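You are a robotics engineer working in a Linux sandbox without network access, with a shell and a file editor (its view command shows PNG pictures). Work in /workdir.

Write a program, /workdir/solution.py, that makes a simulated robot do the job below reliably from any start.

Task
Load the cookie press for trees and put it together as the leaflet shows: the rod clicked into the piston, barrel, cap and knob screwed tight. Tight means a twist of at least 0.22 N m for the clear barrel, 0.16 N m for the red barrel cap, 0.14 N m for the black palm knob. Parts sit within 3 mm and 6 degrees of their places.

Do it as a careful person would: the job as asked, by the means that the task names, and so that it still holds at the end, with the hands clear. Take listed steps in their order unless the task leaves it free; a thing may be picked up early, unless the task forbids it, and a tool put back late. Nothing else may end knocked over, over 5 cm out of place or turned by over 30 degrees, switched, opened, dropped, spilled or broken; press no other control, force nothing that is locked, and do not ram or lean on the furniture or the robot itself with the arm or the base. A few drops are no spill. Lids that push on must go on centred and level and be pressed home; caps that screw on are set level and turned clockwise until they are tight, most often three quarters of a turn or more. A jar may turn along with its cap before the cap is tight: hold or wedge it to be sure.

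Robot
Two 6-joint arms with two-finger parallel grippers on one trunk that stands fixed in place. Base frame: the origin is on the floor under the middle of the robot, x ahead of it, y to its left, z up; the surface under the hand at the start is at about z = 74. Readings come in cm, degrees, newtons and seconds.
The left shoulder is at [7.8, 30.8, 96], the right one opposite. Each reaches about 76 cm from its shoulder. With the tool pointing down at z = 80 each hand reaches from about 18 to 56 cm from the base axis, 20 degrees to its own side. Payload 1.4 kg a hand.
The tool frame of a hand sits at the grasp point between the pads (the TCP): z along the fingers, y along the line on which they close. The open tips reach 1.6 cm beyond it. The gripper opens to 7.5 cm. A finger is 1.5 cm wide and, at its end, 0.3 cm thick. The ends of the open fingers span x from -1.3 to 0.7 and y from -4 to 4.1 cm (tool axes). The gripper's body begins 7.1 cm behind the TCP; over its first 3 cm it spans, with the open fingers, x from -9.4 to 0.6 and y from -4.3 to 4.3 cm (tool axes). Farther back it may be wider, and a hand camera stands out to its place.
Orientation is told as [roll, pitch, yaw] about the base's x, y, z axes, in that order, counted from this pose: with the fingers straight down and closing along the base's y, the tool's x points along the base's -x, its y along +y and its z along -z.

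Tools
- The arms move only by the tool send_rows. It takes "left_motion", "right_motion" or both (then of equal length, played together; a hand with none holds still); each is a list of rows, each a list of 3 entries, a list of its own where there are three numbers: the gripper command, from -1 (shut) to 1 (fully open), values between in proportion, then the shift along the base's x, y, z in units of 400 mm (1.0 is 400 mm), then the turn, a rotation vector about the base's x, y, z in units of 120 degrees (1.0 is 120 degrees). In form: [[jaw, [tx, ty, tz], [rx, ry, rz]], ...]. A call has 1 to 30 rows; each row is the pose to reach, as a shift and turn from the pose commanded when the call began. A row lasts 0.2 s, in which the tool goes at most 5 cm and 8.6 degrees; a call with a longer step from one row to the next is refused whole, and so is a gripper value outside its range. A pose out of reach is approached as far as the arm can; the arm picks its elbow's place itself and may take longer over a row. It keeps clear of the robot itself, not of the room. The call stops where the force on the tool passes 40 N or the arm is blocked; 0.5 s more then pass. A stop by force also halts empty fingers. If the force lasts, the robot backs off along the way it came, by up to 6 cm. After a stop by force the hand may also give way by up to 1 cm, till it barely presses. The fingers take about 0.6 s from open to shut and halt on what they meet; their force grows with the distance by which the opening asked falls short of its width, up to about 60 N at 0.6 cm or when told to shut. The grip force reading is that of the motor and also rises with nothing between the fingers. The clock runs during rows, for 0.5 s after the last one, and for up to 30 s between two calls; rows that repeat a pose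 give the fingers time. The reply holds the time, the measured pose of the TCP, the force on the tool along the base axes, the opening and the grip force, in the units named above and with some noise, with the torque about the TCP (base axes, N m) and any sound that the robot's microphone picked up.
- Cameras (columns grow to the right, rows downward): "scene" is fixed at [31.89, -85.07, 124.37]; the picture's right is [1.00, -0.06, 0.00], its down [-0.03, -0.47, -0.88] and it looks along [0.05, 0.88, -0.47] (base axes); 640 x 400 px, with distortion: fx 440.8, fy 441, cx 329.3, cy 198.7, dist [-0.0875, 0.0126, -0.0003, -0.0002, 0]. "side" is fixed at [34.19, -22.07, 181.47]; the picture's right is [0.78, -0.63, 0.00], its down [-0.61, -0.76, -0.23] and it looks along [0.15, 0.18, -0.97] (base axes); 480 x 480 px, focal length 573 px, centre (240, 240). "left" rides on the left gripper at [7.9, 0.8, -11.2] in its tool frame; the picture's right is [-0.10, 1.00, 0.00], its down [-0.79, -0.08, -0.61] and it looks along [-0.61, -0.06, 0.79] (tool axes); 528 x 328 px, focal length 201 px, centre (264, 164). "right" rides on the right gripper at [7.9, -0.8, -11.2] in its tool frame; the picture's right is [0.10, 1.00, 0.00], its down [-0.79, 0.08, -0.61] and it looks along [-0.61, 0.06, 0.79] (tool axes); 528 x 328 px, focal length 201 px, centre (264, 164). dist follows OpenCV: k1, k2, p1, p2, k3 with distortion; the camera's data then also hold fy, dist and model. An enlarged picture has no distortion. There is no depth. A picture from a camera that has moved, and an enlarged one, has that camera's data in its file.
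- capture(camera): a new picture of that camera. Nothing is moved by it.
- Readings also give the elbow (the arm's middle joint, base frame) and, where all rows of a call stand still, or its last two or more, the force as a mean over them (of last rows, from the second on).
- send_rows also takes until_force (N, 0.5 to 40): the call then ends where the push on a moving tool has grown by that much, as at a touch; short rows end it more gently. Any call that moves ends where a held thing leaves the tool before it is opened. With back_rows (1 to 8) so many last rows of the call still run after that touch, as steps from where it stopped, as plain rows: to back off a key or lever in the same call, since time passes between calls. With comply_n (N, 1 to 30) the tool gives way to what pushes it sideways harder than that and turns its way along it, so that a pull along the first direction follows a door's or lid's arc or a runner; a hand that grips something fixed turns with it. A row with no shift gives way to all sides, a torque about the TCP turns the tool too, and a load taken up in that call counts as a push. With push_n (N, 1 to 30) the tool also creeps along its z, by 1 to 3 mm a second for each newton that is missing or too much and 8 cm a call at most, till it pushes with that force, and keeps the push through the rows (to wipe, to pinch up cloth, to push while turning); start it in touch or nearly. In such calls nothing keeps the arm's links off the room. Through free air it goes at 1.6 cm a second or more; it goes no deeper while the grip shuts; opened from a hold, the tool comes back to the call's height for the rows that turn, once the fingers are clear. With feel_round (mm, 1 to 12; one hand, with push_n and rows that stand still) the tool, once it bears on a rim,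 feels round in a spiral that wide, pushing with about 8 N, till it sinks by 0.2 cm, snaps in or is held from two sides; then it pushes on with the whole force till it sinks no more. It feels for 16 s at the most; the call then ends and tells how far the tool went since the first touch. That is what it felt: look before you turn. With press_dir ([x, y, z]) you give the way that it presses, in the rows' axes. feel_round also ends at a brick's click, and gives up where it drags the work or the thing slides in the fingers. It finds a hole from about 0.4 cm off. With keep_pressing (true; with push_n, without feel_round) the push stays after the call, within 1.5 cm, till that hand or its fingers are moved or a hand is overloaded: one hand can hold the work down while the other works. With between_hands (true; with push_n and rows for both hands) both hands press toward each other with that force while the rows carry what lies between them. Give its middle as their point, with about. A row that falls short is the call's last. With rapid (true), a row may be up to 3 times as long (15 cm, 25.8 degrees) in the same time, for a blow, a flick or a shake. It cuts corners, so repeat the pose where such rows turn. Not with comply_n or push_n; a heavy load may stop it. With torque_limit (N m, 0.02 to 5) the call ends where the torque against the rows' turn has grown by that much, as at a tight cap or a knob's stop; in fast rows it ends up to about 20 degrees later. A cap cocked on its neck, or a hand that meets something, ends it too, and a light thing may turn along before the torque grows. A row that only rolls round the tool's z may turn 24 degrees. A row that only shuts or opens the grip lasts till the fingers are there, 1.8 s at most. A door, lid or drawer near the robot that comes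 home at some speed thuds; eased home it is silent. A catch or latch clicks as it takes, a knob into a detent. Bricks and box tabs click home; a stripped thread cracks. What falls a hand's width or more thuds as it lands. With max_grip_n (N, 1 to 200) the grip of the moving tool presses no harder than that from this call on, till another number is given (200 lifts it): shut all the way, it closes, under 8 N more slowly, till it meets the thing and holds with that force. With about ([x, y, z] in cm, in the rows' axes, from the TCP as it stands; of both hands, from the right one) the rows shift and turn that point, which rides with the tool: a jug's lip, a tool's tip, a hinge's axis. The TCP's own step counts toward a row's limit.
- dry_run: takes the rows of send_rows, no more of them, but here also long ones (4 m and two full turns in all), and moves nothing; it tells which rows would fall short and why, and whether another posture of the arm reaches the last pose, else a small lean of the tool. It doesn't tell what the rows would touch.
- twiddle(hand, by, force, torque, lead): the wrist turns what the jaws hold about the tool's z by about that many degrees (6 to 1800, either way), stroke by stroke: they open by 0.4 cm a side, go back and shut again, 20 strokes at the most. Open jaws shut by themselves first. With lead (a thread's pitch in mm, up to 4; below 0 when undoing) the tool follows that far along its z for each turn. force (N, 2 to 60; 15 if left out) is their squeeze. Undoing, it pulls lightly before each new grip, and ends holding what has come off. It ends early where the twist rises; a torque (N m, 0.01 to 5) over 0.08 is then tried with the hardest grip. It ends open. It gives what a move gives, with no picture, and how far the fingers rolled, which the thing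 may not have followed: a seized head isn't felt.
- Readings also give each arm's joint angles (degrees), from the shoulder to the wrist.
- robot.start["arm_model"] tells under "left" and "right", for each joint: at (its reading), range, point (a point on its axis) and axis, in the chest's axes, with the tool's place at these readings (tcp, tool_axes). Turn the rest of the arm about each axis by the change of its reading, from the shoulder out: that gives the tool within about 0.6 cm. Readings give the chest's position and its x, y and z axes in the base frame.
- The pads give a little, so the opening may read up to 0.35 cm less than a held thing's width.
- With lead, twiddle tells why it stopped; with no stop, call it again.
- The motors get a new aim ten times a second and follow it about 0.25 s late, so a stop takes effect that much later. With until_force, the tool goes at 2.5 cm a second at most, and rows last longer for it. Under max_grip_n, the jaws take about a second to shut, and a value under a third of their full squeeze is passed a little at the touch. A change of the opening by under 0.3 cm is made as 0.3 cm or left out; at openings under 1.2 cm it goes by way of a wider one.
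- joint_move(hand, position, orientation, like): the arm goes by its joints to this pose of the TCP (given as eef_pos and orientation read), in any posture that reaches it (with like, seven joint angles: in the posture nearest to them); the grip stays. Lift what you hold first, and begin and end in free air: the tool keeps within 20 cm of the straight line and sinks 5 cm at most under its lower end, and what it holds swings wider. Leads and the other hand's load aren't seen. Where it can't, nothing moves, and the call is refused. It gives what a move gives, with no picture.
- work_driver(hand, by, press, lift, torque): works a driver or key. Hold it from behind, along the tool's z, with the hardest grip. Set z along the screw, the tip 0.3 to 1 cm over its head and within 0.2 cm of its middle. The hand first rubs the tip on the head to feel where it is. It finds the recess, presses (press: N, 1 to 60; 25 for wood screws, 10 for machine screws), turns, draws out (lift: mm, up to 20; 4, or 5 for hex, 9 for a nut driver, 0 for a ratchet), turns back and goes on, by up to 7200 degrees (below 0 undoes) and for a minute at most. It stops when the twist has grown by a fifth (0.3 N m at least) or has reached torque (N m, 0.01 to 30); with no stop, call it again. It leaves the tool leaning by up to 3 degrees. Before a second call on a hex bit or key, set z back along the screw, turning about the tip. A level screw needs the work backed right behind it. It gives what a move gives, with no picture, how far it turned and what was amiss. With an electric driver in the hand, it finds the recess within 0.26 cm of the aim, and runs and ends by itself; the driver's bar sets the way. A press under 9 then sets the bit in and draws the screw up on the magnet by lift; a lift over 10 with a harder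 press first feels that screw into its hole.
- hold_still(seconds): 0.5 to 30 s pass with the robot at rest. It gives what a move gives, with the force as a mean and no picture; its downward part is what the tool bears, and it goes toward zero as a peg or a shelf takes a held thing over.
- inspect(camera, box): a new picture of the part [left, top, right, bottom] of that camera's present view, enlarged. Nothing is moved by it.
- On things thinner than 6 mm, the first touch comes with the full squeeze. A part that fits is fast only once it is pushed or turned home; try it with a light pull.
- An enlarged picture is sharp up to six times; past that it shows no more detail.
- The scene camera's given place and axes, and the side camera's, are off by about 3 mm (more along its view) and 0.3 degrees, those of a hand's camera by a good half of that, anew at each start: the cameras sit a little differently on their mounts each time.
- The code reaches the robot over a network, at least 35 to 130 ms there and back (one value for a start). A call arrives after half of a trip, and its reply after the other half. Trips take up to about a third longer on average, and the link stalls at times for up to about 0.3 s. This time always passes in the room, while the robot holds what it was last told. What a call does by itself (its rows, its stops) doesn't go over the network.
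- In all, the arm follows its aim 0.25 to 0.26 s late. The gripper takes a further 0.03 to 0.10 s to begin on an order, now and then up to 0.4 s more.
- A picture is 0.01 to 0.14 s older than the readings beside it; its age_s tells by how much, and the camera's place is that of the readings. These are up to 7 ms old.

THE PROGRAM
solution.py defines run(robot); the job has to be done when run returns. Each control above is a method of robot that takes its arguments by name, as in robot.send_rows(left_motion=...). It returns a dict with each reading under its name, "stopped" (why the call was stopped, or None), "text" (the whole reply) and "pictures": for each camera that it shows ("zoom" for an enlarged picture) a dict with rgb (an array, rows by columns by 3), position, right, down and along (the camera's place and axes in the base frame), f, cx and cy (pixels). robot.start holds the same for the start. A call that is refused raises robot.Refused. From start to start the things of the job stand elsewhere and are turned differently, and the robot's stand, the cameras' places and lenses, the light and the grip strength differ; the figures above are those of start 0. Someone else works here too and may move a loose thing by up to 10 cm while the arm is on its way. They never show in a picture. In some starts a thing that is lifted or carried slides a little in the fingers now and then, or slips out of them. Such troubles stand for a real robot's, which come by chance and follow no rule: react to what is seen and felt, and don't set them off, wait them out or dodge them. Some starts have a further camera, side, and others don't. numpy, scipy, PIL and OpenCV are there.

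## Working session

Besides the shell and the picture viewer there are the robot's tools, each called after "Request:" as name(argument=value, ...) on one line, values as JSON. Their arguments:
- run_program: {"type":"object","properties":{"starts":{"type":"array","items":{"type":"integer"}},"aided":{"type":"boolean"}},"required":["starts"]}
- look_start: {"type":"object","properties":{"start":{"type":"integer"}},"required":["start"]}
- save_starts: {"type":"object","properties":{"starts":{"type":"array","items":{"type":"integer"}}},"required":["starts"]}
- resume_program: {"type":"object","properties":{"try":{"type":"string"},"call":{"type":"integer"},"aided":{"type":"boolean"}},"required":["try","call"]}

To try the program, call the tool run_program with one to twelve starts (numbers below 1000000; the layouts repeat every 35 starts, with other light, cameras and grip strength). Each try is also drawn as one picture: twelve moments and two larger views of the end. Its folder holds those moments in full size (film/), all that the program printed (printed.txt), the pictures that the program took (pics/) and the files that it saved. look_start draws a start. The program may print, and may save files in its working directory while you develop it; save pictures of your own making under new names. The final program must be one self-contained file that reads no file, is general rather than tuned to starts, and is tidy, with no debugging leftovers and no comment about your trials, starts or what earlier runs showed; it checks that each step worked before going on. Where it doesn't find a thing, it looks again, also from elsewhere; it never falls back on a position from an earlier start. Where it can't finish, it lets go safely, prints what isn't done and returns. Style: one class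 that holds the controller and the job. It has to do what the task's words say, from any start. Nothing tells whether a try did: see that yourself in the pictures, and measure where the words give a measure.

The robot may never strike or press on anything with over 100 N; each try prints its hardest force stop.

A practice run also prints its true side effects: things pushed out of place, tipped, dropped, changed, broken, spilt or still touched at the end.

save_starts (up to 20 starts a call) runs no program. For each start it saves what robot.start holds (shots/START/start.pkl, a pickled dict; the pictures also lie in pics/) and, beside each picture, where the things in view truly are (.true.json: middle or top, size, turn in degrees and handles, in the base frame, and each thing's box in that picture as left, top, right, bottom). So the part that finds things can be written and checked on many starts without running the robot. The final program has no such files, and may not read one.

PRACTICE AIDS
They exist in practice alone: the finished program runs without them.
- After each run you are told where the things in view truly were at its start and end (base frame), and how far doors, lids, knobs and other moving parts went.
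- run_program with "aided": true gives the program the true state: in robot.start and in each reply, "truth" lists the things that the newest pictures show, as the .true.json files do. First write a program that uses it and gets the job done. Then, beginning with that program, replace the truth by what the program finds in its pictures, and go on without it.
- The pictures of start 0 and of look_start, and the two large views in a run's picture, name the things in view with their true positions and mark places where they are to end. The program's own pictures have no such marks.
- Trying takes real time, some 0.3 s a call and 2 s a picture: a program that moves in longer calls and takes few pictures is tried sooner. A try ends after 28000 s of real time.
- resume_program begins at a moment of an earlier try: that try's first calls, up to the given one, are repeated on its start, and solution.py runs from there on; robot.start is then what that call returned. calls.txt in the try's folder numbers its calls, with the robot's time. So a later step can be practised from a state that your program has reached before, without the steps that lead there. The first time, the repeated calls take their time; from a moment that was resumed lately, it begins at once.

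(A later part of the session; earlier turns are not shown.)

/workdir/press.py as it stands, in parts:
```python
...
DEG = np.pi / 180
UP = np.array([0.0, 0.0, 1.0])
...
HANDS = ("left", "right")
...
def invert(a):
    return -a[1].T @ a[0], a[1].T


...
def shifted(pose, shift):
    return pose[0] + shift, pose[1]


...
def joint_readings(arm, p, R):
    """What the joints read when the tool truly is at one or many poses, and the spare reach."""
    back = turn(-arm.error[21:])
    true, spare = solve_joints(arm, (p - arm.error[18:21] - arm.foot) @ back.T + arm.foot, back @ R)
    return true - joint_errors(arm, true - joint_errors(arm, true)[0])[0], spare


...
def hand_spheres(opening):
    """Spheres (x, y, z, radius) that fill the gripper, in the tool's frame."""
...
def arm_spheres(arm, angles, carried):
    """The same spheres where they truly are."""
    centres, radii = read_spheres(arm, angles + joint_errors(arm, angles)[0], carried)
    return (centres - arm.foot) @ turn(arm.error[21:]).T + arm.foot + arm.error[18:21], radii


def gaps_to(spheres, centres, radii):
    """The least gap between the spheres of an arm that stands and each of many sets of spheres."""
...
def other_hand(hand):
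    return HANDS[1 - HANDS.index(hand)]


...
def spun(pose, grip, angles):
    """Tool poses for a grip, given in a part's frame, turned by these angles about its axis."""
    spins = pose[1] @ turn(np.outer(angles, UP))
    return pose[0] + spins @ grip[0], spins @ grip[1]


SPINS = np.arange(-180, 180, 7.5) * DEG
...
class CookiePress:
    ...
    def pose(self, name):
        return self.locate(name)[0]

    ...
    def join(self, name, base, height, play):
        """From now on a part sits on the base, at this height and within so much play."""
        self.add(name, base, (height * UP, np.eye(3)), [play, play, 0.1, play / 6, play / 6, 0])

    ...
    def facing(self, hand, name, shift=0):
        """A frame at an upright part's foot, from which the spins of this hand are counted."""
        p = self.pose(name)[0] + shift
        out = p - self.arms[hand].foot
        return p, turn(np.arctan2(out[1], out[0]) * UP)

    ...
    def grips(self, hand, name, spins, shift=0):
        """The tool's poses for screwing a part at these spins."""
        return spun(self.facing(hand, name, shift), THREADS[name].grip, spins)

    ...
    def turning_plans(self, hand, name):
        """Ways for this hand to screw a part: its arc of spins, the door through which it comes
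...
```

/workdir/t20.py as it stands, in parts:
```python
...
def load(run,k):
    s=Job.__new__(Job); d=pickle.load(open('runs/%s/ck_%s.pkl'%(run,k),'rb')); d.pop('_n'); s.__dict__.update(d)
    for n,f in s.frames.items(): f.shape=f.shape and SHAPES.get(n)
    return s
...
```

```bash
cd /workdir && cat t17.py; cat > t31.py <<'EOF'
from dev import *
import t20
s=t20.load('053_start61',9); s.variety=0
s.join('knob','rod',10.6,.05)
print(s.pose('ring')[0])
for hand in HANDS:
    t=time.time(); P=sorted(s.turning_plans(hand,'knob'),key=lambda p:-p.merit); print(hand,len(P),time.time()-t)
    for p in P[:5]:
        h=other_hand(hand); hold,spin,op=p.steadying; pose=s.facing(h,'rod'); arm=s.arms[hand]
        turning=arm_spheres(arm,joint_readings(arm,*s.grips(hand,'knob',SPINS))[0],hand_spheres(6))
        print(' %.1f'%p.merit,p.arc/DEG,p.last/DEG,'door %.0f hs %.0f'%(p.door/DEG,spin/DEG))
        for back in (0,6):
            ang=joint_readings(s.arms[h],*spun(pose,invert(shifted(hold,back*UP)),np.array([spin])))[0]
            g=gaps_to(arm_spheres(s.arms[h],ang,hand_spheres(op)),*turning)
            print('     ',back,g[(SPINS>p.arc[0]-.01)&(SPINS<p.arc[1]+.01)].round(1))
EOF
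python t31.py
```

```text
from t9 import *
for k in eval(sys.argv[1]):
    s=world(k); out=[]; site=s.free_spots('ring',1)[0]; s.rest('ring',site,np.eye(3),.1)
    for name in ('disc','barrel','dough','piston','rod','cap','collar','knob'):
        fit=FITS[name]; s.join(name,*((THREADS[name].base,THREADS[name].seat) if name in THREADS else (fit.guide,fit.seat)),.05)
        if name in THREADS:
            p=best(p for h in HANDS for p in s.turning_plans(h,name)); out.append('%s%.0f/%.0f^%d'%(p.hand[0],np.ptp(p.arc)/DEG,np.ptp(p.last)/DEG,p.hoist[2])+("<%.0f"%np.hypot(*p.hoist[:2]) if p.hoist[0] else "")+'h%.0f(%.1f)'%(p.steadying[1]/DEG,p.merit) if p else name+':NOTURN')
    print(k,site[:2],*out,flush=True)
[38.11 -6.94 73.97]
left 0 0.12460708618164062
right 12 0.1438453197479248
 12.5 [-82.5  75. ] [-82.5  75. ] door 0 hs -112
      0 [0.7 0.7 0.9 1.2 1.6 1.6 1.3 0.7 0.5 0.5 0.6 1.  1.7 1.8 1.3 1.  0.8 0.7 0.7 0.8 1.  1. ]
      6 [ 2.3  2.4  2.5  2.7  2.9  1.9  0.3 -1.  -1.7 -1.7 -1.4 -0.2  1.3  2.8  2.8  2.6  2.5  2.5  2.6  2.6  2.6  2.5]
 12.2 [-82.5  75. ] [-82.5  75. ] door 0 hs -120
      0 [0.7 0.9 1.2 1.6 2.  1.3 0.7 0.5 0.5 0.6 1.  1.7 1.8 1.3 1.  0.8 0.7 0.7 0.8 1.  1.  0.8]
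      6 [ 1.8  1.9  2.   2.2  1.9  0.3 -1.  -1.7 -1.7 -1.4 -0.2  1.3  2.6  2.6  2.5  2.5  2.4  2.3  2.2  2.1  2.   1.8]
 12.1 [-82.5  75. ] [-82.5  75. ] door 0 hs -112
      0 [2.4 2.5 2.7 3.  3.  2.3 1.5 0.9 0.7 0.7 0.8 1.2 2.  2.9 3.  2.8 2.5 2.4 2.4 2.4 2.5 2.6]
      6 [2.7 2.8 3.  3.1 3.2 3.1 1.7 0.7 0.2 0.3 0.4 1.3 2.5 3.5 3.4 3.2 3.1 3.1 3.2 3.  2.9 2.8]
 10.9 [ 0. 75.] [ 0. 75.] door 0 hs -112
      0 [1.2 2.  2.9 3.  2.8 2.5 2.4 2.4 2.4 2.5 2.6]
      6 [1.3 2.5 3.5 3.4 3.2 3.1 3.1 3.2 3.  2.9 2.8]
 10.0 [-82.5 -37.5] [-82.5 -37.5] door -52 hs 112
      0 [2.4 2.4 2.6 2.7 2.4 2.1 1.6]
      6 [3.2 3.3 3.3 3.3 3.2 3.1 3.1]
```

```bash
cd /workdir && wc -l src/*.py && cat src/p7_job.py | sed -n 1,420p
```

```text
   366 src/p1_head.py
   315 src/p2_fit.py
   189 src/p3_space.py
   325 src/p4_core.py
    96 src/p5a_route.py
   176 src/p5b_find.py
   295 src/p6_grasp.py
   523 src/p7_job.py
  2285 total

    # ---- fitting parts together

    def on_axis(self, guide, height):
        p, R = self.pose(guide)
        return p + height * R[:, 2]

    def height(self, name, guide):
        """How high a part's foot is along its guide."""
        p, R = self.pose(guide)
        return (self.pose(name)[0] - p) @ R[:, 2]

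    def lowest_foot(self, hand, fit):
        """How low the held part can go before the fingers meet the rim."""
        if fit.rim is None:
            return fit.seat
        p, R = self.frames[self.arms[hand].held].pose
        spheres = hand_spheres(fit.width + 0.8)
        return max(fit.seat, fit.rim + 0.25 - ((spheres[:, :3] - p) @ R[:, 2] - spheres[:, 3]).min())

    def check_fit(self, hand, guide):
        """Measures the held part and its guide; the clear barrel needs a second point of view."""
        self.check_load(hand)
        self.check(hand, guide)
        for name in ("barrel", "ring") if self.arms[hand].held == "barrel" else ():
            self.look("scene", name)

    def sound(self, hand, fit):
        """Stands the held part on its guide's rim, off centre, to feel how high it truly is."""
        name, aside = self.arms[hand].held, 1.4 * unit(self.pose(hand)[1][:, 2] * [1, 1, 0])

        def over_rim(rise):
            return self.holding(hand, self.on_axis(fit.guide, fit.entry + rise) + aside)

        self.settle(hand, over_rim(1.3), 0.3)
        self.glide(hand, over_rim(0), 0.4)
        self.push(hand, 6)
        self.relax(hand)
        miss = fit.entry - self.height(name, fit.guide)
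        if abs(miss) < 1.6:
            self.correct(self.relation(name, fit.guide)[2:3], np.array([miss]), np.array([[0.05 ** 2]]))
        self.glide(hand, over_rim(1.3))
        if abs(miss) >= 1.6:
            raise Trouble(f"the {name} does not meet the {fit.guide}")

    def line_up(self, hand, fit):
        """Holds the part just above its entry, in line with its guide."""
        for rise, tolerance in ((0.9, 0.25), (0.5, 0.15), (0.45, 0.08)):
            height = max(fit.entry, self.lowest_foot(hand, fit) - 0.2) + rise
            self.settle(hand, self.holding(hand, self.on_axis(fit.guide, height)), tolerance)
            if tolerance > 0.1:
                self.check_fit(hand, fit.guide)

    def hover(self, hand, fit, height):
        """Holds the part right over its guide, to be dropped in. False if it won't stay there."""
        for _ in range(3):
            self.settle(hand, self.holding(hand, self.on_axis(fit.guide, height)), 0.08, 0.4)
            self.check_fit(hand, fit.guide)
            if np.linalg.norm((self.pose(self.arms[hand].held)[0] - self.on_axis(fit.guide, height))[:2]) < 0.13:
                return True
        return False

    def sink(self, hand, fit, depth):
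        """Lowers the held part along its guide to this height. False if it catches on the way."""
        arm = self.arms[hand]
        for _ in range(25):
            height = self.height(arm.held, fit.guide)
            if height < depth + (0.25 if arm.force[2] > 4 else 0.12):
                return True
            if arm.force[2] > 4 and not self.wiggle(hand, fit, max(height - 0.35, depth + 0.25)):
                return self.height(arm.held, fit.guide) < depth + 0.4
            goal = max(depth, self.height(arm.held, fit.guide) - 1.5)
            self.glide(hand, self.holding(hand, self.on_axis(fit.guide, goal)), 0.5)
        return False

    def wiggle(self, hand, fit, depth):
        """Feels round in a spiral under a light push. True if the part has dropped to this height."""
        arm = self.arms[hand]
        self.relax(hand)
        start, share = self.pose(hand), np.linspace(0, 1, 40)
        self.push(hand, 4)
        for inner, outer in ((0, 0.3), (0.3, 0.5), (0.5, 0.7)):
            offsets = np.interp(share, [0, 0.1, 0.9, 1], [0, inner, outer, 0])[:, None] * heading(14 * share)
            path = joint_readings(arm, start[0] + offsets, np.tile(start[1], (len(share), 1, 1)))[0]
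            self.follow(hand, pressing(arm, path, -4 * UP), 0.3)
            if self.height(arm.held, fit.guide) < depth:
                break
        dropped = self.height(arm.held, fit.guide) < depth
        self.relax(hand)
        return dropped

    def insert(self, name):
        """Fetches a part and lowers it into its place, or as far as the fingers allow."""
        fit = FITS[name]
        self.scan("scene")
        self.find("ring")
        depth = fit.seat if fit.rim is None else max(fit.seat, fit.rim - SHAPES[name].height + 1)
        goal = ((self.on_axis(fit.guide, depth), np.eye(3)), fit.entry + 2.5 - depth,
                [part for part in self.stack("ring") if part != "rod"])
        hand = self.fetch(name, goal)
        self.bring(hand, *goal)
        self.check(hand, fit.guide)
        if name == "barrel":
            self.sound(hand, fit)
        self.look("scene", name)
        for _ in range(3):
            self.line_up(hand, fit)
            depth = self.lowest_foot(hand, fit)
            if self.hover(hand, fit, depth) if depth > fit.entry else self.sink(hand, fit, depth):
                return hand
            self.glide(hand, self.holding(hand, self.on_axis(fit.guide, fit.entry + 1.5)), 1)
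        raise Trouble(f"the {name} does not go in")

    def join(self, name, base, height, play):
        """From now on a part sits on the base, at this height and within so much play."""
        self.add(name, base, (height * UP, np.eye(3)), [play, play, 0.1, play / 6, play / 6, 0])

    def in_place(self, name, base, seat, tolerance=0.3):
        """Looks whether a part is on the stack, as it may be after a step has gone wrong."""
        self.find("ring")
        if self.root(name) == "ring":
            self.check("scene", *self.stack("ring"))
            if missed([self.look(camera, name) for camera in CAMERAS]):
                self.lose(name)
        self.find(name)
        if self.root(name) == name and self.seated(name, base, seat, tolerance):
            self.join(name, base, self.height(name, base), 0.05)
        return self.root(name) == "ring"

    def tip_out(self):
        """Turns the ring over, low above the table, so that a disc that has caught in it falls out."""
        self.attach("disc", "ring")
        mouths = unit(heading(np.arange(0, 360, 30) * DEG) - 0.7 * UP)
        goals = [((spot + 11 * UP, along(mouth)), 0, []) for spot in self.free_spots("ring", 3) for mouth in mouths]
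        plan = self.choose("ring", self.pose("ring"), holds(2, 0.6, 52, 42), goals)
        if not plan:
            raise Trouble("no hand can tip the disc out of the ring")
        self.take("ring", plan)
        self.bring(plan.hand, *plan.goal)
        for rise in (2, -2):
            self.shift(plan.hand, rise * UP, 4.7)
        self.lose("disc")
        self.fallen.add("disc")
        self.scan("scene")
        self.place_ring()

    def drop_in(self, name, play):
        """Puts in a part that needs no force, and sees that it has come to rest at its seat."""
        fit = FITS[name]
        if not self.in_place(name, fit.guide, fit.seat):
            if name == "disc" == self.root(name) and np.linalg.norm(self.pose(name)[0] - self.on_axis("ring", 2)) < 2:
                self.tip_out()
                raise Trouble("the disc had caught in the ring")
            hand = self.insert(name)
            self.let_go(hand, 0.8)
            self.join(name, fit.guide, fit.seat, play)
            self.loosen(name, [0, 0, 0.25, 0.04, 0.04, 0])
            self.retreat(hand)
            self.check(hand, fit.guide)
        self.confirm_seat(name, fit.guide, fit.seat)

    def seated(self, name, base, seat, tolerance=0.3):
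        (p, R), axis = self.pose(name), self.pose(base)[1][:, 2]
        height = self.height(name, base)
        return (abs(height - seat) < tolerance and angle_between(R[:, 2], axis) < 5 * DEG
                and np.linalg.norm(p - self.on_axis(base, height)) < 0.6)

    def confirm_seat(self, name, base, seat):
        if not any([self.look(camera, name) for camera in CAMERAS]) or not self.seated(name, base, seat):
            self.lose(name)
            raise Trouble(f"the {name} does not sit in its place")

    def click_rod(self):
        """Pushes the rod home from above; held at a slant, it is stood in the socket and taken anew."""
        if self.root("rod") == "ring":
            return self.confirm_seat("rod", "piston", FITS["rod"].seat)
        hand = self.insert("rod")
        if self.pose(hand)[1][2, 2] > -np.cos(38 * DEG):
            self.let_go(hand, 2)
            self.retreat(hand)
            self.check(hand, "rod")
            hand = self.insert("rod")
        clicked = False
        for force in (13, 17, 21, 24):
            pushing = self.push(hand, force)
            clicked = "snap" in str(self.reading.get("heard"))
            if clicked or not pushing:
                break
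        self.relax(hand)
        if not clicked:
            raise Trouble("the rod does not click into the piston")
        self.let_go(hand, 2)
        self.join("rod", "piston", FITS["rod"].seat, 0.02)
        self.loosen("piston", [0.06, 0.06, 0.02, 0.005, 0.005, 0])
        self.retreat(hand)
        self.check(hand, "rod", "barrel")

    # ---- screwing

    def wind(self, hand, name, angle, push, pace=3.0):
        """Turns the hand about a part's axis, pressing down meanwhile. False if it is stopped."""
        arm, centre, start = self.arms[hand], self.pose(name)[0], self.pose(hand)
        p, R = spun((centre, np.eye(3)), shifted(start, -centre),
                    np.linspace(0, angle, 2 + int(abs(angle) / (4 * DEG))))
        path = pressing(arm, joint_readings(arm, p, R)[0], -push * UP)
        return self.follow(hand, np.vstack([np.linspace(arm.aim, path[0], 6), path]), pace)

    def facing(self, hand, name, shift=0):
        """A frame at an upright part's foot, from which the spins of this hand are counted."""
        p = self.pose(name)[0] + shift
        out = p - self.arms[hand].foot
        return p, turn(np.arctan2(out[1], out[0]) * UP)

    def spin(self, hand, name):
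        across = self.pose(hand)[1][:, 1] @ self.facing(hand, name)[1]
        return np.arctan2(-across[0], across[1])

    def grips(self, hand, name, spins, shift=0):
        """The tool's poses for screwing a part at these spins."""
        return spun(self.facing(hand, name, shift), THREADS[name].grip, spins)

    def grip(self, hand, name, spin, rise=0.0):
        return tuple(part[0] for part in self.grips(hand, name, [spin], rise * UP))

    def headroom(self, name):
        """How far a hand that screws a part has to rise to be clear of the stack."""
        top = max(self.on_axis(part, SHAPES[part].height)[2] for part in self.stack(name))
        return top + TIP + 1.5 - compose(self.pose(name), THREADS[name].grip)[0][2]

    def steadyings(self, helper, screw, hoist):
        """The ways in which the helping hand can grip the hoisted stack, with its arm's spheres."""
        arm, pose = self.arms[helper], self.facing(helper, screw.steadied, hoist)
        opening = min(FITS[screw.steadied].width + 3, FULL_OPENING)
        for hold in screw.steadying:
            merit = np.minimum(*(self.merits(helper, pose, invert(shifted(hold, back * UP)), opening, 0,
                                             self.stack("ring")) for back in (0, 5)))
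            angles = joint_readings(arm, *spun(pose, invert(hold), SPINS))[0]
            for k in np.flatnonzero(merit > -np.inf):
                yield merit[k], (hold, SPINS[k], opening), arm_spheres(arm, angles[k:k + 1], hand_spheres(opening))

    def turning_plans(self, hand, name):
        """Ways for this hand to screw a part: its arc of spins, the door through which it comes
        and goes, the hoist, how the other hand steadies the stack, and the arc of the last stroke."""
        screw, arm, stack = THREADS[name], self.arms[hand], self.stack(name)

        def stage(shift):
            angles = joint_readings(arm, *self.grips(hand, name, SPINS, shift))[0]
            return (self.merits(hand, self.facing(hand, name, shift), screw.grip, FULL_OPENING, 0, stack),
                    arm_spheres(arm, angles, hand_spheres(FITS[name].width + 2)))

        free, (doors, coming) = stage(0)[0] > -np.inf, stage(self.headroom(name) * UP)
        for rise, pull in screw.hoists:
            hoist = rise * UP - pull * self.facing(hand, name)[1][:, 0]
            if pull and self.gap_at(self.pose("ring")[0] + np.linspace(rise * UP, hoist, 4), stack).min() < 4.5:
                continue
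            aloft, turning = stage(hoist)
            for merit, steadying, spheres in self.steadyings(other_hand(hand), screw, hoist):
                gaps = np.where(aloft > -np.inf, gaps_to(spheres, *turning), -1)
                entries = doors + (0 if rise else np.minimum(gaps_to(spheres, *coming) - 3, 0) * 3)
                for margin in (2.4, 1.2, 0.3):
                    for arc in arcs(free if rise else gaps > margin):
                        for last in arcs(arc & (gaps > margin)) if entries[arc].max() > -np.inf else ():
                            plan = Record(hand=hand, hoist=hoist, steadying=steadying, arc=SPINS[arc][[0, -1]],
                                          last=SPINS[last][[0, -1]], door=SPINS[arc][entries[arc].argmax()])
                            plan.merit = (merit + 1.5 * np.ptp(plan.arc) + 5 * min(np.ptp(plan.last), 60 * DEG)
                                          + margin - rise / 30 - pull / 8 + self.in_grip(hand, name, plan.arc))
                            yield plan

    def in_grip(self, hand, name, arc):
        """Whether the hand is round the part already, as it has to be for screwing."""
        spin, (p, R) = self.spin(hand, name), self.pose(hand)
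        goal = self.grip(hand, name, spin)
        return (arc[0] - 4 * DEG < spin < arc[1] + 4 * DEG and np.linalg.norm(p - goal[0]) < 2
                and angle_between(R[:, 2], goal[1][:, 2]) < 8 * DEG)

    def come_round(self, hand, name, door):
        """Brings the open hand down round a part that is to be screwed."""
        self.set_jaw(hand, FITS[name].width + 2)
        self.travel(hand, self.grip(hand, name, door, self.headroom(name) + 0.5))
        self.check(hand, name)
        self.settle(hand, self.grip(hand, name, door, self.headroom(name) - 0.5), 0.3)
        self.glide(hand, self.grip(hand, name, door, 0.8))

    def swivel(self, hand, name, spin):
        """Lets go of a part that is being screwed on, and turns the open hand round it to this spin."""
        arm = self.arms[hand]
        self.let_go(hand, FITS[name].width + 2 - arm.opening)
        self.loosen(self.root(name), [0.3, 0.3, 0.02, 0, 0, 0])
        self.check(hand, name)
        path = joint_readings(arm, *self.grips(hand, name, np.linspace(self.spin(hand, name), spin, 40)))[0]
        if not self.follow(hand, np.vstack([arm.angles, path]), 3):
            raise Trouble(f"the {hand} hand can't turn round the {name}")

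    def regrip(self, hand, name, spin):
        self.swivel(hand, name, spin)
        self.check(hand, name, THREADS[name].base)
        self.settle(hand, self.grip(hand, name, spin), 0.15)
        self.clasp(hand, FITS[name].width, 60)

    def steady(self, helper, name, hold, spin, opening):
        """The helping hand comes in from the side and grips the part."""
        def goal(back):
            p, R = self.facing(helper, name)
            return compose((p, R @ turn(spin * UP)), invert(shifted(hold, back * UP)))

        self.set_jaw(helper, opening)
        self.travel(helper, goal(5))
        for back in (2.5, 0):
            if not self.verify([helper], self.stack(name), (0.05, 0.5)):
                raise Trouble(f"the {helper} hand does not see the {name}")
            if not self.glide(helper, goal(back), 1.2):
                raise Trouble(f"the {helper} hand does not get to the {name}")
        self.settle(helper, goal(0), 0.1)
        self.clasp(helper, FITS[name].width, 60)

    def hoist(self, hand, name, shift):
        """Lifts the whole stack by a part that has been screwed on, and holds it upright."""
        self.relax(hand)
        self.site = np.r_[self.pose("ring")[0][:2], TABLE_Z]
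        self.attach("ring", hand)
        self.arms[hand].held = "ring"
        self.loosen("ring", [0.1, 0.1, 0.1, DEG, DEG, 0])
        self.shift(hand, shift[2] * UP)
        self.check_load(hand)
        if missed([self.look(camera, "ring") for camera in (hand, "scene")]):
            self.attach(name, hand)
            self.arms[hand].held = name
            self.add("ring", None, (self.site, np.eye(3)), [0.5, 0.5, 0.03, 0.004, 0.004, 0])
            raise Trouble(f"the {name} has not taken its thread")
        self.settle(hand, self.holding(hand, self.site + shift), 0.4, 1)

    def stand_stack(self, hand):
        """Takes the hoisted stack back to its site."""
        self.relax(hand)
        self.release(other_hand(hand))
        self.glide(hand, self.holding(hand, np.r_[self.site[:2], self.pose("ring")[0][2]]))
        self.lower(hand, (self.site, np.eye(3)))

    def tighten(self, hand, name, arc):
        """Turns a part on in short steps against the other hand, and a little further once it is
        tight. True if it is."""
        screw, arm, twists, tight = THREADS[name], self.arms[hand], [0, 0], 0
        while tight < 4 and self.spin(hand, name) - arc[0] > 4 * DEG and len(twists) < 22:
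            if not self.wind(hand, name, -6 * DEG, 0 if arm.held else 12, 1.0):
                break
            twists.append(arm.torque[2])
            if np.mean(twists[-3:]) > screw.twist:
                tight += 4 if twists[-1] > 0.45 else 1
        return tight > 0

    def last_stroke(self, name, plan):
        """Tightens a part that has been run down its thread. True if it is tight."""
        self.regrip(plan.hand, name, plan.last[1])
        if not plan.hoist.any():
            return self.tighten(plan.hand, name, plan.last)
        self.hoist(plan.hand, name, plan.hoist)
        self.steady(other_hand(plan.hand), THREADS[name].steadied, *plan.steadying)
        tight = self.tighten(plan.hand, name, plan.last)
        self.stand_stack(plan.hand)
        return tight

    def release(self, hand):
        """Lets go and takes the hand out of the way."""
        if self.arms[hand].jaw == -1:
            self.let_go(hand, 2.5)
        self.retreat(hand)
        self.park(hand)

    def mind_ends(self):
        """The barrel's ends look alike, but only the lower one takes the ring's thread."""
        if self.height("barrel", "ring") < THREADS["barrel"].seat + 0.25:
            frame = self.frames["barrel"]
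            if frame.parent == "ring":
                self.attach("barrel", None)
            frame.pose = upended(SHAPES["barrel"], frame.pose)
            self.loosen("barrel", [0.05] * 3 + [0] * 3)
            self.loosen("ring", [0.6, 0.6, 0, 0, 0, 0])
            self.barrel_top = -UP
            raise Trouble("the barrel is the wrong way up")

    def set_on_thread(self, name):
        screw, hand = THREADS[name], self.insert(name)
        self.push(hand, 6)
        if name == "barrel":
            self.relax(hand)
            if self.height(name, "ring") > FITS[name].seat + 0.27:
                self.wiggle(hand, FITS[name], FITS[name].seat + 0.2)
            self.check_fit(hand, "ring")
            self.mind_ends()
        self.let_go(hand, 2)
        self.join(name, screw.base, screw.seat + screw.pitch * screw.turns, 0.05)
        self.loosen(name, [0, 0, 0.2, 0, 0, 0])
        self.turns_left[name] = screw.turns

    def run_down(self, hand, name, arc):
        """Turns a part stroke by stroke by the turns that are left of its thread."""
        screw, shares = THREADS[name], [0.5, 0.9, 0.1] * 2
        while self.turns_left[name] > 0.05:
            left = self.turns_left[name] * 2 * np.pi
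            stroke = min(np.ptp(arc), left)
            first = arc[0] + stroke + shares[0] * (np.ptp(arc) - stroke)
            self.regrip(hand, name, first)
            if name == "barrel" and self.turns_left[name] > screw.turns - 0.7:
                self.mind_ends()
            if not self.wind(hand, name, -stroke, 4 if name == "knob" else 10):
                shares.pop(0)
            if not shares:
                raise Trouble(f"the {hand} hand can't turn the {name}")
            self.turns_left[name] = max(left - max(first - self.spin(hand, name), 0.1), 0) / 2 / np.pi
            p, R = self.frames[name].pose
            fall = (left / 2 / np.pi - self.turns_left[name]) * screw.pitch
            self.frames[name].pose = p - min(fall, max(p[2] - screw.seat, 0)) * UP, R
            self.loosen(name, [0, 0, 0.1, 0, 0, 0])

    def screw_on(self, name):
        """Sets a part on its thread, screws it tight and sees that it has come down to its seat."""
        screw = THREADS[name]
        if self.root(name) != "ring":
            self.find("ring")
            if name == "barrel" == self.root(name) and np.linalg.norm(self.pose("ring")[0] - self.site) > 4:
```

```bash
cd /workdir && sed -n 420,530p src/p7_job.py && cat src/p4_core.py
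```

```text
            if name == "barrel" == self.root(name) and np.linalg.norm(self.pose("ring")[0] - self.site) > 4:
                self.place_ring()
        if self.in_place(name, screw.base, screw.seat + 0.3, 0.6):
            self.turns_left.setdefault(name, screw.turns)
        else:
            self.set_on_thread(name)
        plan = best(plan for hand in HANDS for plan in self.turning_plans(hand, name))
        if not plan:
            raise Trouble(f"the hands have no room to turn the {name}")
        hand, helper = plan.hand, other_hand(plan.hand)
        self.release(helper)
        if not plan.hoist.any():
            self.release(hand)
            self.steady(helper, screw.steadied, *plan.steadying)
        if not self.in_grip(hand, name, plan.arc):
            self.retreat(hand)
            self.come_round(hand, name, plan.door)
        self.run_down(hand, name, plan.arc)
        tight = self.last_stroke(name, plan)
        self.swivel(hand, name, plan.door)
        self.retreat(hand)
        self.release(helper)
        self.loosen("ring", [0.5, 0.5, 0, 0, 0, 0])
        self.check(hand, *self.stack(name)[::-1])
        if not tight:
            self.turns_left[name] = 0.5
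            raise Trouble(f"the {name} is not tight yet")
        self.confirm_seat(name, screw.base, screw.seat)

    # ---- the job

    def survey(self):
        for camera in self.vantages(LOOKOUTS[:2]):
            self.scan(camera)
        self.find("leaflet")

    def place_ring(self):
        """Stands the foot ring where both hands can work on it."""
        self.find("ring")
        spots = self.free_spots("ring", 1)
        if not spots:
            raise Trouble("there is no room to work on the table")
        self.site = spots[0]
        if self.root("ring") in HANDS or np.linalg.norm(self.pose("ring")[0] - self.site) > 1.5:
            goal = self.site, np.eye(3)
            self.set_down(self.fetch("ring", (goal, 3, [])), goal)

    def recover(self):
        """Gets the hands clear after a step has gone wrong."""
        for hand, arm in self.arms.items():
            self.relax(hand)
        for hand, arm in self.arms.items():
            if not arm.held:
                self.let_go(hand, 2.5)
                self.retreat(hand)
        for hand, arm in self.arms.items():
            if arm.held == "ring" and "barrel" in self.stack(hand):
                self.stand_stack(hand)
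            self.retreat(hand)

    def attempt(self, title, step, *arguments):
        """Tries a step a few times. True once it has worked."""
        for count in range(8):
            try:
                self.variety = 0.3 * count
                if count:
                    self.recover()
                step(*arguments)
                return True
            except (Trouble, self.robot.Refused, ValueError, LookupError, cv2.error) as trouble:
                print(f"Trouble with '{title}': {trouble}")
        return False

    def steps(self):
        return [("look over the table", self.survey),
                ("stand the foot ring up", self.place_ring),
                ("lay the tree disc into the ring", self.drop_in, "disc", 0.05),
                ("screw the barrel tight", self.screw_on, "barrel"),
                ("load the dough", self.drop_in, "dough", 0.15),
                ("put the piston in", self.drop_in, "piston", 0.07),
                ("click the rod into the piston", self.click_rod),
                ("screw the cap tight", self.screw_on, "cap"),
                ("slide the collar on", self.drop_in, "collar", 0.03),
                ("screw the knob tight", self.screw_on, "knob")]

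    def work(self):
        left = self.steps()
        while left and self.attempt(*left[0]):
            left.pop(0)
        self.attempt("clear the hands", self.stand_back)
        print("Not done: " + "; ".join(step[0] for step in left) if left else "The cookie press is ready.")

    def stand_back(self):
        """Puts down whatever is still held and takes both hands away from the work."""
        self.recover()
        for hand, arm in self.arms.items():
            if arm.held:
                for spot in self.free_spots(arm.held, 1):
                    self.set_down(hand, (spot, np.eye(3)))
            self.park(hand)


def run(robot):
    CookiePress(robot).work()

# ---------------------------------------------------------------- the controller and the job

class CookiePress:
    """Finds the parts, keeps track of them and puts the press together with both arms."""

    def __init__(self, robot):
        self.robot = robot
        self.cov = np.zeros((0, 0))
        self.table = np.zeros(GRID.shape[:2], bool)
        self.fallen, self.last_seen = set(), {}
        self.unproven = {}  # things that have been seen from one place only, and that place
        self.random, self.variety = np.random.default_rng(0), 0  # to plan otherwise after a failure
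        self.barrel_top = np.zeros(3)  # the way its upper end points, once that has been felt
        self.site, self.turns_left = None, {}
        self.arms, self.frames = {}, {}
        for hand in HANDS:
            arm = arm_geometry(robot.start["arm_model"][hand], robot.start["chest position"])
            arm.error, arm.slot = ARM_TYPICAL.copy(), self.new_slot(ARM_SPREAD)
            arm.angles, arm.jaw, arm.held = None, 1.0, None
            self.arms[hand] = arm
        self.note(robot.start)
        for arm in self.arms.values():
            arm.aim = arm.angles
        for camera, picture in robot.start["pictures"].items():
            view = as_view(picture)
            if camera in HANDS:
                mount = compose(invert(self.arms[camera].read), view.pose)
                self.add(camera + " camera", camera, mount, [0.18] * 3 + [0.2 * DEG] * 3)
            else:
                self.add(camera + " camera", None, view.pose, [0.4] * 3 + [0.3 * DEG] * 3)
            frame = self.frames[camera + " camera"]
            frame.mount, frame.view = frame.pose, view

    # ---- the filter

    def new_slot(self, spread):
        size = len(self.cov)
        self.cov = np.pad(self.cov, (0, len(spread)))
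        self.cov[size:, size:] = np.diag(np.square(spread))
        return slice(size, len(self.cov))

    def add(self, name, parent, pose, spread):
        """Starts to track a frame afresh; its pose and spread are given in its parent's frame."""
        slot = self.frames[name].slot if name in self.frames else self.new_slot(spread)
        self.cov[slot], self.cov[:, slot] = 0, 0
        self.frames[name] = Record(parent=parent, pose=pose, slot=slot, shape=SHAPES.get(name))
        self.loosen(name, spread)

    def forget(self, name):
        """Stops tracking a thing."""
        self.attach(name, None)
        self.frames[name].shape = None

    def lose(self, name):
        """A thing is no longer where it was thought to be, but it is likely to be near."""
        if name not in self.unproven:
            self.last_seen[name] = self.pose(name)[0]
        self.forget(name)

    def loosen(self, name, spread):
        slot = self.frames[name].slot
        self.cov[slot, slot] += np.diag(np.square(spread))

    def locate(self, name):
        """A frame's pose in the room, and how small changes of the filter's state move it."""
        jacobian = np.zeros((6, len(self.cov)))
        if name is None:
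            return (np.zeros(3), np.eye(3)), jacobian
        if name in HANDS:
            arm = self.arms[name]
            pose, jacobian[:, arm.slot] = true_tool(arm, arm.angles)
            return pose, jacobian
        frame = self.frames[name]
        base, jacobian = self.locate(frame.parent)
        pose = compose(base, frame.pose)
        jacobian = lever(pose[0] - base[0]) @ jacobian
        jacobian[:, frame.slot] += both(base[1])
        return pose, jacobian

    def pose(self, name):
        return self.locate(name)[0]

    def root(self, name):
        """The part at the bottom of a part's stack, or the hand that holds that stack."""
        parent = self.frames[name].parent if name in self.frames else None
        return self.root(parent) if parent else name

    def bottom(self, name):
        """The part at the bottom of a part's stack."""
        parent = self.frames[name].parent
        return self.bottom(parent) if parent in SHAPES else name

    def relation(self, name, other):
        """How the filter's state moves a frame against another one, in the room's axes."""
        (pose, jacobian), (base, base_jacobian) = self.locate(name), self.locate(other)
        return jacobian - lever(pose[0] - base[0]) @ base_jacobian

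    def attach(self, name, parent):
        """From now on the frame moves with this parent."""
        frame, base = self.frames[name], self.pose(parent)
        change = np.eye(len(self.cov))
        change[frame.slot] = both(base[1].T) @ self.relation(name, parent)
        frame.pose, frame.parent = compose(invert(base), self.pose(name)), parent
        self.cov = change @ self.cov @ change.T

    def correct(self, rows, values, noise):
        """Takes in the measurement that rows times the state's error comes to these values."""
        gain = np.linalg.solve(rows @ self.cov @ rows.T + noise, rows @ self.cov).T
        self.cov = self.cov - gain @ rows @ self.cov
        self.cov = (self.cov + self.cov.T) / 2
        change = gain @ values
        for arm in self.arms.values():
            arm.error += change[arm.slot]
        for frame in self.frames.values():
            frame.pose = nudged(frame.pose, change[frame.slot])

    def note(self, reply):
        """Keeps a reply's readings; the play in an arm that has moved is partly new."""
        self.reading = reply
        for hand, arm in self.arms.items():
            R = Rotation.from_euler("xyz", reply[hand + "_orientation"], degrees=True).as_matrix()
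            arm.read = np.array(reply[hand + "_eef_pos"], float), R @ TOOL_DOWN
            arm.opening = reply[hand + "_gripper_width"]
            arm.force = np.array(reply[hand + "_contact_force"], float)
            arm.torque = np.array(reply[hand + "_wrist_torque"], float)
            angles, before = solve_joints(arm, *arm.read)[0], arm.angles
            moved = 0 if before is None else abs(angles - before).max()
            if moved > 0.15 * DEG:
                play = arm.slot.start + np.arange(12, 18)
                kept = 0.92 * np.exp(-moved / (20 * DEG))
                arm.error[12:18] *= kept
                self.cov[play] *= kept
                self.cov[:, play] *= kept
                self.cov[play, play] += (1 - kept ** 2) * PLAY ** 2
            arm.angles = angles

    # ---- looking

    def parts(self):
        """The things whose places are known."""
        return [name for name, frame in self.frames.items() if frame.shape
                and (self.root(name) in HANDS or self.frames[self.root(name)].shape)]

    def stack(self, name):
        """A part and all that is joined to it."""
        return [other for other in self.parts() if self.root(other) == self.root(name)]

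    def hidden(self, eye, points, name):
        """Which points other parts or the robot hide from the eye."""
        covered = pierced(TRUNK_BLOCK, points, eye)
        for other in self.parts():
            if other != name:
                p, R = self.pose(other)
                covered |= blocked(SHAPES[other], (points - p) @ R, (eye - p) @ R)
        for hand, arm in self.arms.items():
            p, R = self.pose(hand)
            local, local_eye = (points - p) @ R, (eye - p) @ R
            covered |= pierced(PALM, local, local_eye) | pierced(WRIST, local, local_eye)
            for mirror in ([1, 1, 1], [1, -1, 1]):
                inner = [0, arm.opening / 2, 0]
                covered |= pierced(FINGER, local * mirror - inner, local_eye * mirror - inner)
            joints = linkage(arm, arm.angles).points
            covered |= grazed(np.linspace(joints[:4], joints[1:5], 7).reshape(-1, 3), 4.5, points, eye)
        return covered

    def snap(self, camera, edges=None):
        """A new picture, whole or of a window, placed where its camera truly is."""
        if edges is None:
            picture = self.robot.capture(camera=camera)["pictures"][camera]
        else:
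            picture = self.robot.inspect(camera=camera, box=edges)["pictures"]["zoom"]
        view = as_view(picture)
        view.camera = camera + " camera"
        if camera in HANDS:
            read = compose(view.pose, invert(self.frames[view.camera].mount))
            self.arms[camera].angles = solve_joints(self.arms[camera], *read)[0]
        view.pose = self.pose(view.camera)
        return view

    def close_up(self, camera, name):
        """An enlarged picture of a part, or None if too little of it is in sight."""
        view, pose = self.frames[camera + " camera"].view, self.pose(name)
        view.pose = self.pose(camera + " camera")
        edges = visible_outline(view, SHAPES[name], pose,
                                lambda points: self.hidden(view.pose[0], points, name), 120)
        if edges.share < 0.35:
            return None
        relation, model = self.relation(name, camera + " camera"), edge_model(view, edges, pose)
        motion = model.motion[..., :6] @ relation
        margin = 2 + 2.5 * np.sqrt(dot(motion @ self.cov, motion).mean(0))
        return self.snap(camera, window(view, model.pixels, margin))

    def fit(self, view, name):
        """How well a thing fits a picture near its expected place; None if it is out of sight."""
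        view.pose, relation = self.pose(view.camera), self.relation(name, view.camera)
        return fit_outline(view, SHAPES[name], self.pose(name), relation @ self.cov @ relation.T,
                           lambda points: self.hidden(view.pose[0], points, name))

    def measure(self, view, name):
        """Corrects the filter by a thing in a picture. False if the picture does not show it
        where it should, None if it is out of sight."""
        fit = self.fit(view, name)
        if fit is None:
            return None
        if fit.support < 0.43 + fit.surprise / 100 + fit.doubt / 20 or name == "disc" and fit.match < 0.2:
            return False
        eye, root = view.pose[0], self.root(name)
        rows, values, noise = as_measurement(fit, self.pose(name)[0] - eye)
        self.correct(rows @ self.relation(name, view.camera), values, noise)
        if np.linalg.norm(self.unproven.get(root, eye) - eye) > 5:
            del self.unproven[root]
        return True

    def look(self, camera, name):
        view = self.close_up(camera, name)
        return view and self.measure(view, name)

    # ---- moving

    def play(self, hand, poses, start, **options):
        """Sends tool poses, as the arm reads them, as rows counted from the start pose.
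        False if the arm is stopped or falls short."""
        arm = self.arms[hand]
        while poses:
            rows = []
            for p, R in poses[:30]:
                shift, spin = (p - start[0]) / 40, turn_vector(R @ start[1].T) / (120 * DEG)
                if np.linalg.norm(spin) > 1.4:
                    break
                rows.append([float(arm.jaw), shift.tolist(), spin.tolist()])
            self.note(self.robot.send_rows(**{hand + "_motion": rows}, **options))
            done = self.mind_aim(hand, [start] + poses[:len(rows)])
            self.mind_load(hand)
            if not done:
                return False
            start, poses = poses[len(rows) - 1], poses[len(rows):]
        return True

    def mind_aim(self, hand, poses):
        """Keeps account of where the arm is told to be. False if it has not got through the poses."""
        arm, start, end = self.arms[hand], poses[0], poses[-1]
        short = re.search(r"out of reach.*?row (\d+).*?short by ([\d.]+) cm", self.reading["text"])
        if short:
            before, end = poses[int(short[1]) - 1:int(short[1]) + 1]
            end = blend(end, before, min(float(short[2]) / np.linalg.norm(end[0] - before[0] + 1e-6), 1))
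        told = linkage(arm, arm.aim)
        arm.aim = solve_joints(arm, told.p + end[0] - start[0], end[1] @ start[1].T @ told.R)[0]
        if self.reading["stopped"]:
            arm.aim = arm.angles
        give = pressing(arm, arm.angles, -UP) - arm.angles
        if (arm.aim - arm.angles) @ (give / GIVE) / (give @ (give / GIVE)) > arm.force[2] + 12:
            arm.aim = arm.angles + arm.force[2] * give  # an overload has made the robot give up its push
        return not (short or self.reading["stopped"])

    def mind_load(self, hand):
        """Notices when a part has left the fingers."""
        arm = self.arms[hand]
        if arm.held and self.reading["stopped"]:
            self.note(self.robot.hold_still(seconds=1))
        if arm.held and arm.opening < 0.75 * arm.width:
            name, arm.held = arm.held, None
            self.lose(name)
            self.fallen.add(name)
            raise Trouble(f"the {name} slipped out of the {hand} hand")

    def follow(self, hand, path, pace, **options):
        """Goes through closely spaced joint readings by about pace cm a row. False if stopped."""
        arm = self.arms[hand]
        chain = linkage(arm, path)
        start = chain.p[0], chain.R[0]
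        turns = np.linalg.norm(turn_vector(chain.R[1:] @ chain.R[:-1].transpose(0, 2, 1)), axis=1)
        steps = np.maximum(np.linalg.norm(np.diff(chain.p, axis=0), axis=1) / pace, turns / (7.5 * DEG))
        progress = np.r_[0, np.cumsum(steps + 1e-9)]
        rows = np.arange(int(progress[-1] + 2.5))
        speed = np.minimum(np.minimum(rows + 1, rows[::-1] + 1) / 2.2, 1)
        marks = np.cumsum(speed) / speed.sum() * progress[-1]
        chain = linkage(arm, np.stack([np.interp(marks, progress, a) for a in path.T], 1))
        return self.play(hand, list(zip(chain.p, chain.R)), start, **options)

    def line(self, hand, start, goal, count=12):
        """Joint readings along the straight way between two true poses."""
        p, R = zip(*(blend(start, goal, share) for share in np.linspace(0, 1, count)))
        return within_reach(self.arms[hand], np.array(p), np.array(R))

    def glide(self, hand, goal, pace=2.0, **options):
        return self.follow(hand, self.line(hand, self.pose(hand), goal), pace, **options)

    def shift(self, hand, by, pace=2.0, **options):
        return self.glide(hand, shifted(self.pose(hand), by), pace, **options)

    def settle(self, hand, goal, tolerance, vertical=0.4):
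        """Works against the joints' friction till the tool is at the goal, or above it if it bears
        on something. Its height counts less."""
        for _ in range(10):
            miss = goal[0] - self.pose(hand)[0]
            if self.arms[hand].force[2] > 5:
                goal = shifted(goal, (0.1 - miss[2]) * UP)
                self.relax(hand)
            elif np.linalg.norm(miss * [1, 1, vertical]) < tolerance:
                break
            self.glide(hand, goal)

    def relax(self, hand):
        """Takes back whatever the arm has been told beyond the place where it is."""
        arm = self.arms[hand]
        if arm.force[2] > 12:
            self.play(hand, [arm.read], arm.read)
        for limit in (0.8, 1.5, 1.5):
            before, slack = arm.angles, arm.angles - arm.aim
            if abs(slack).max() > limit * DEG:
                self.follow(hand, np.linspace(arm.aim, before, 6), 2.5)
                if (arm.angles - before) @ slack > 0.7 * slack @ slack:
                    arm.aim = arm.angles  # the arm has come along, so it was not pressing

    def push(self, hand, force):
        """Presses straight down with about this force until the hand is relaxed."""
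        arm = self.arms[hand]
        return self.follow(hand, np.linspace(arm.aim, pressing(arm, arm.angles, -force * UP), 6), 1.5)

    def set_jaw(self, hand, opening, force=None):
        """Opens or shuts the fingers where the hand stands."""
        arm = self.arms[hand]
        arm.jaw = 2 * min(opening, FULL_OPENING) / FULL_OPENING - 1
        self.play(hand, [arm.read] * 2, arm.read, **({"max_grip_n": force} if force else {}))
```

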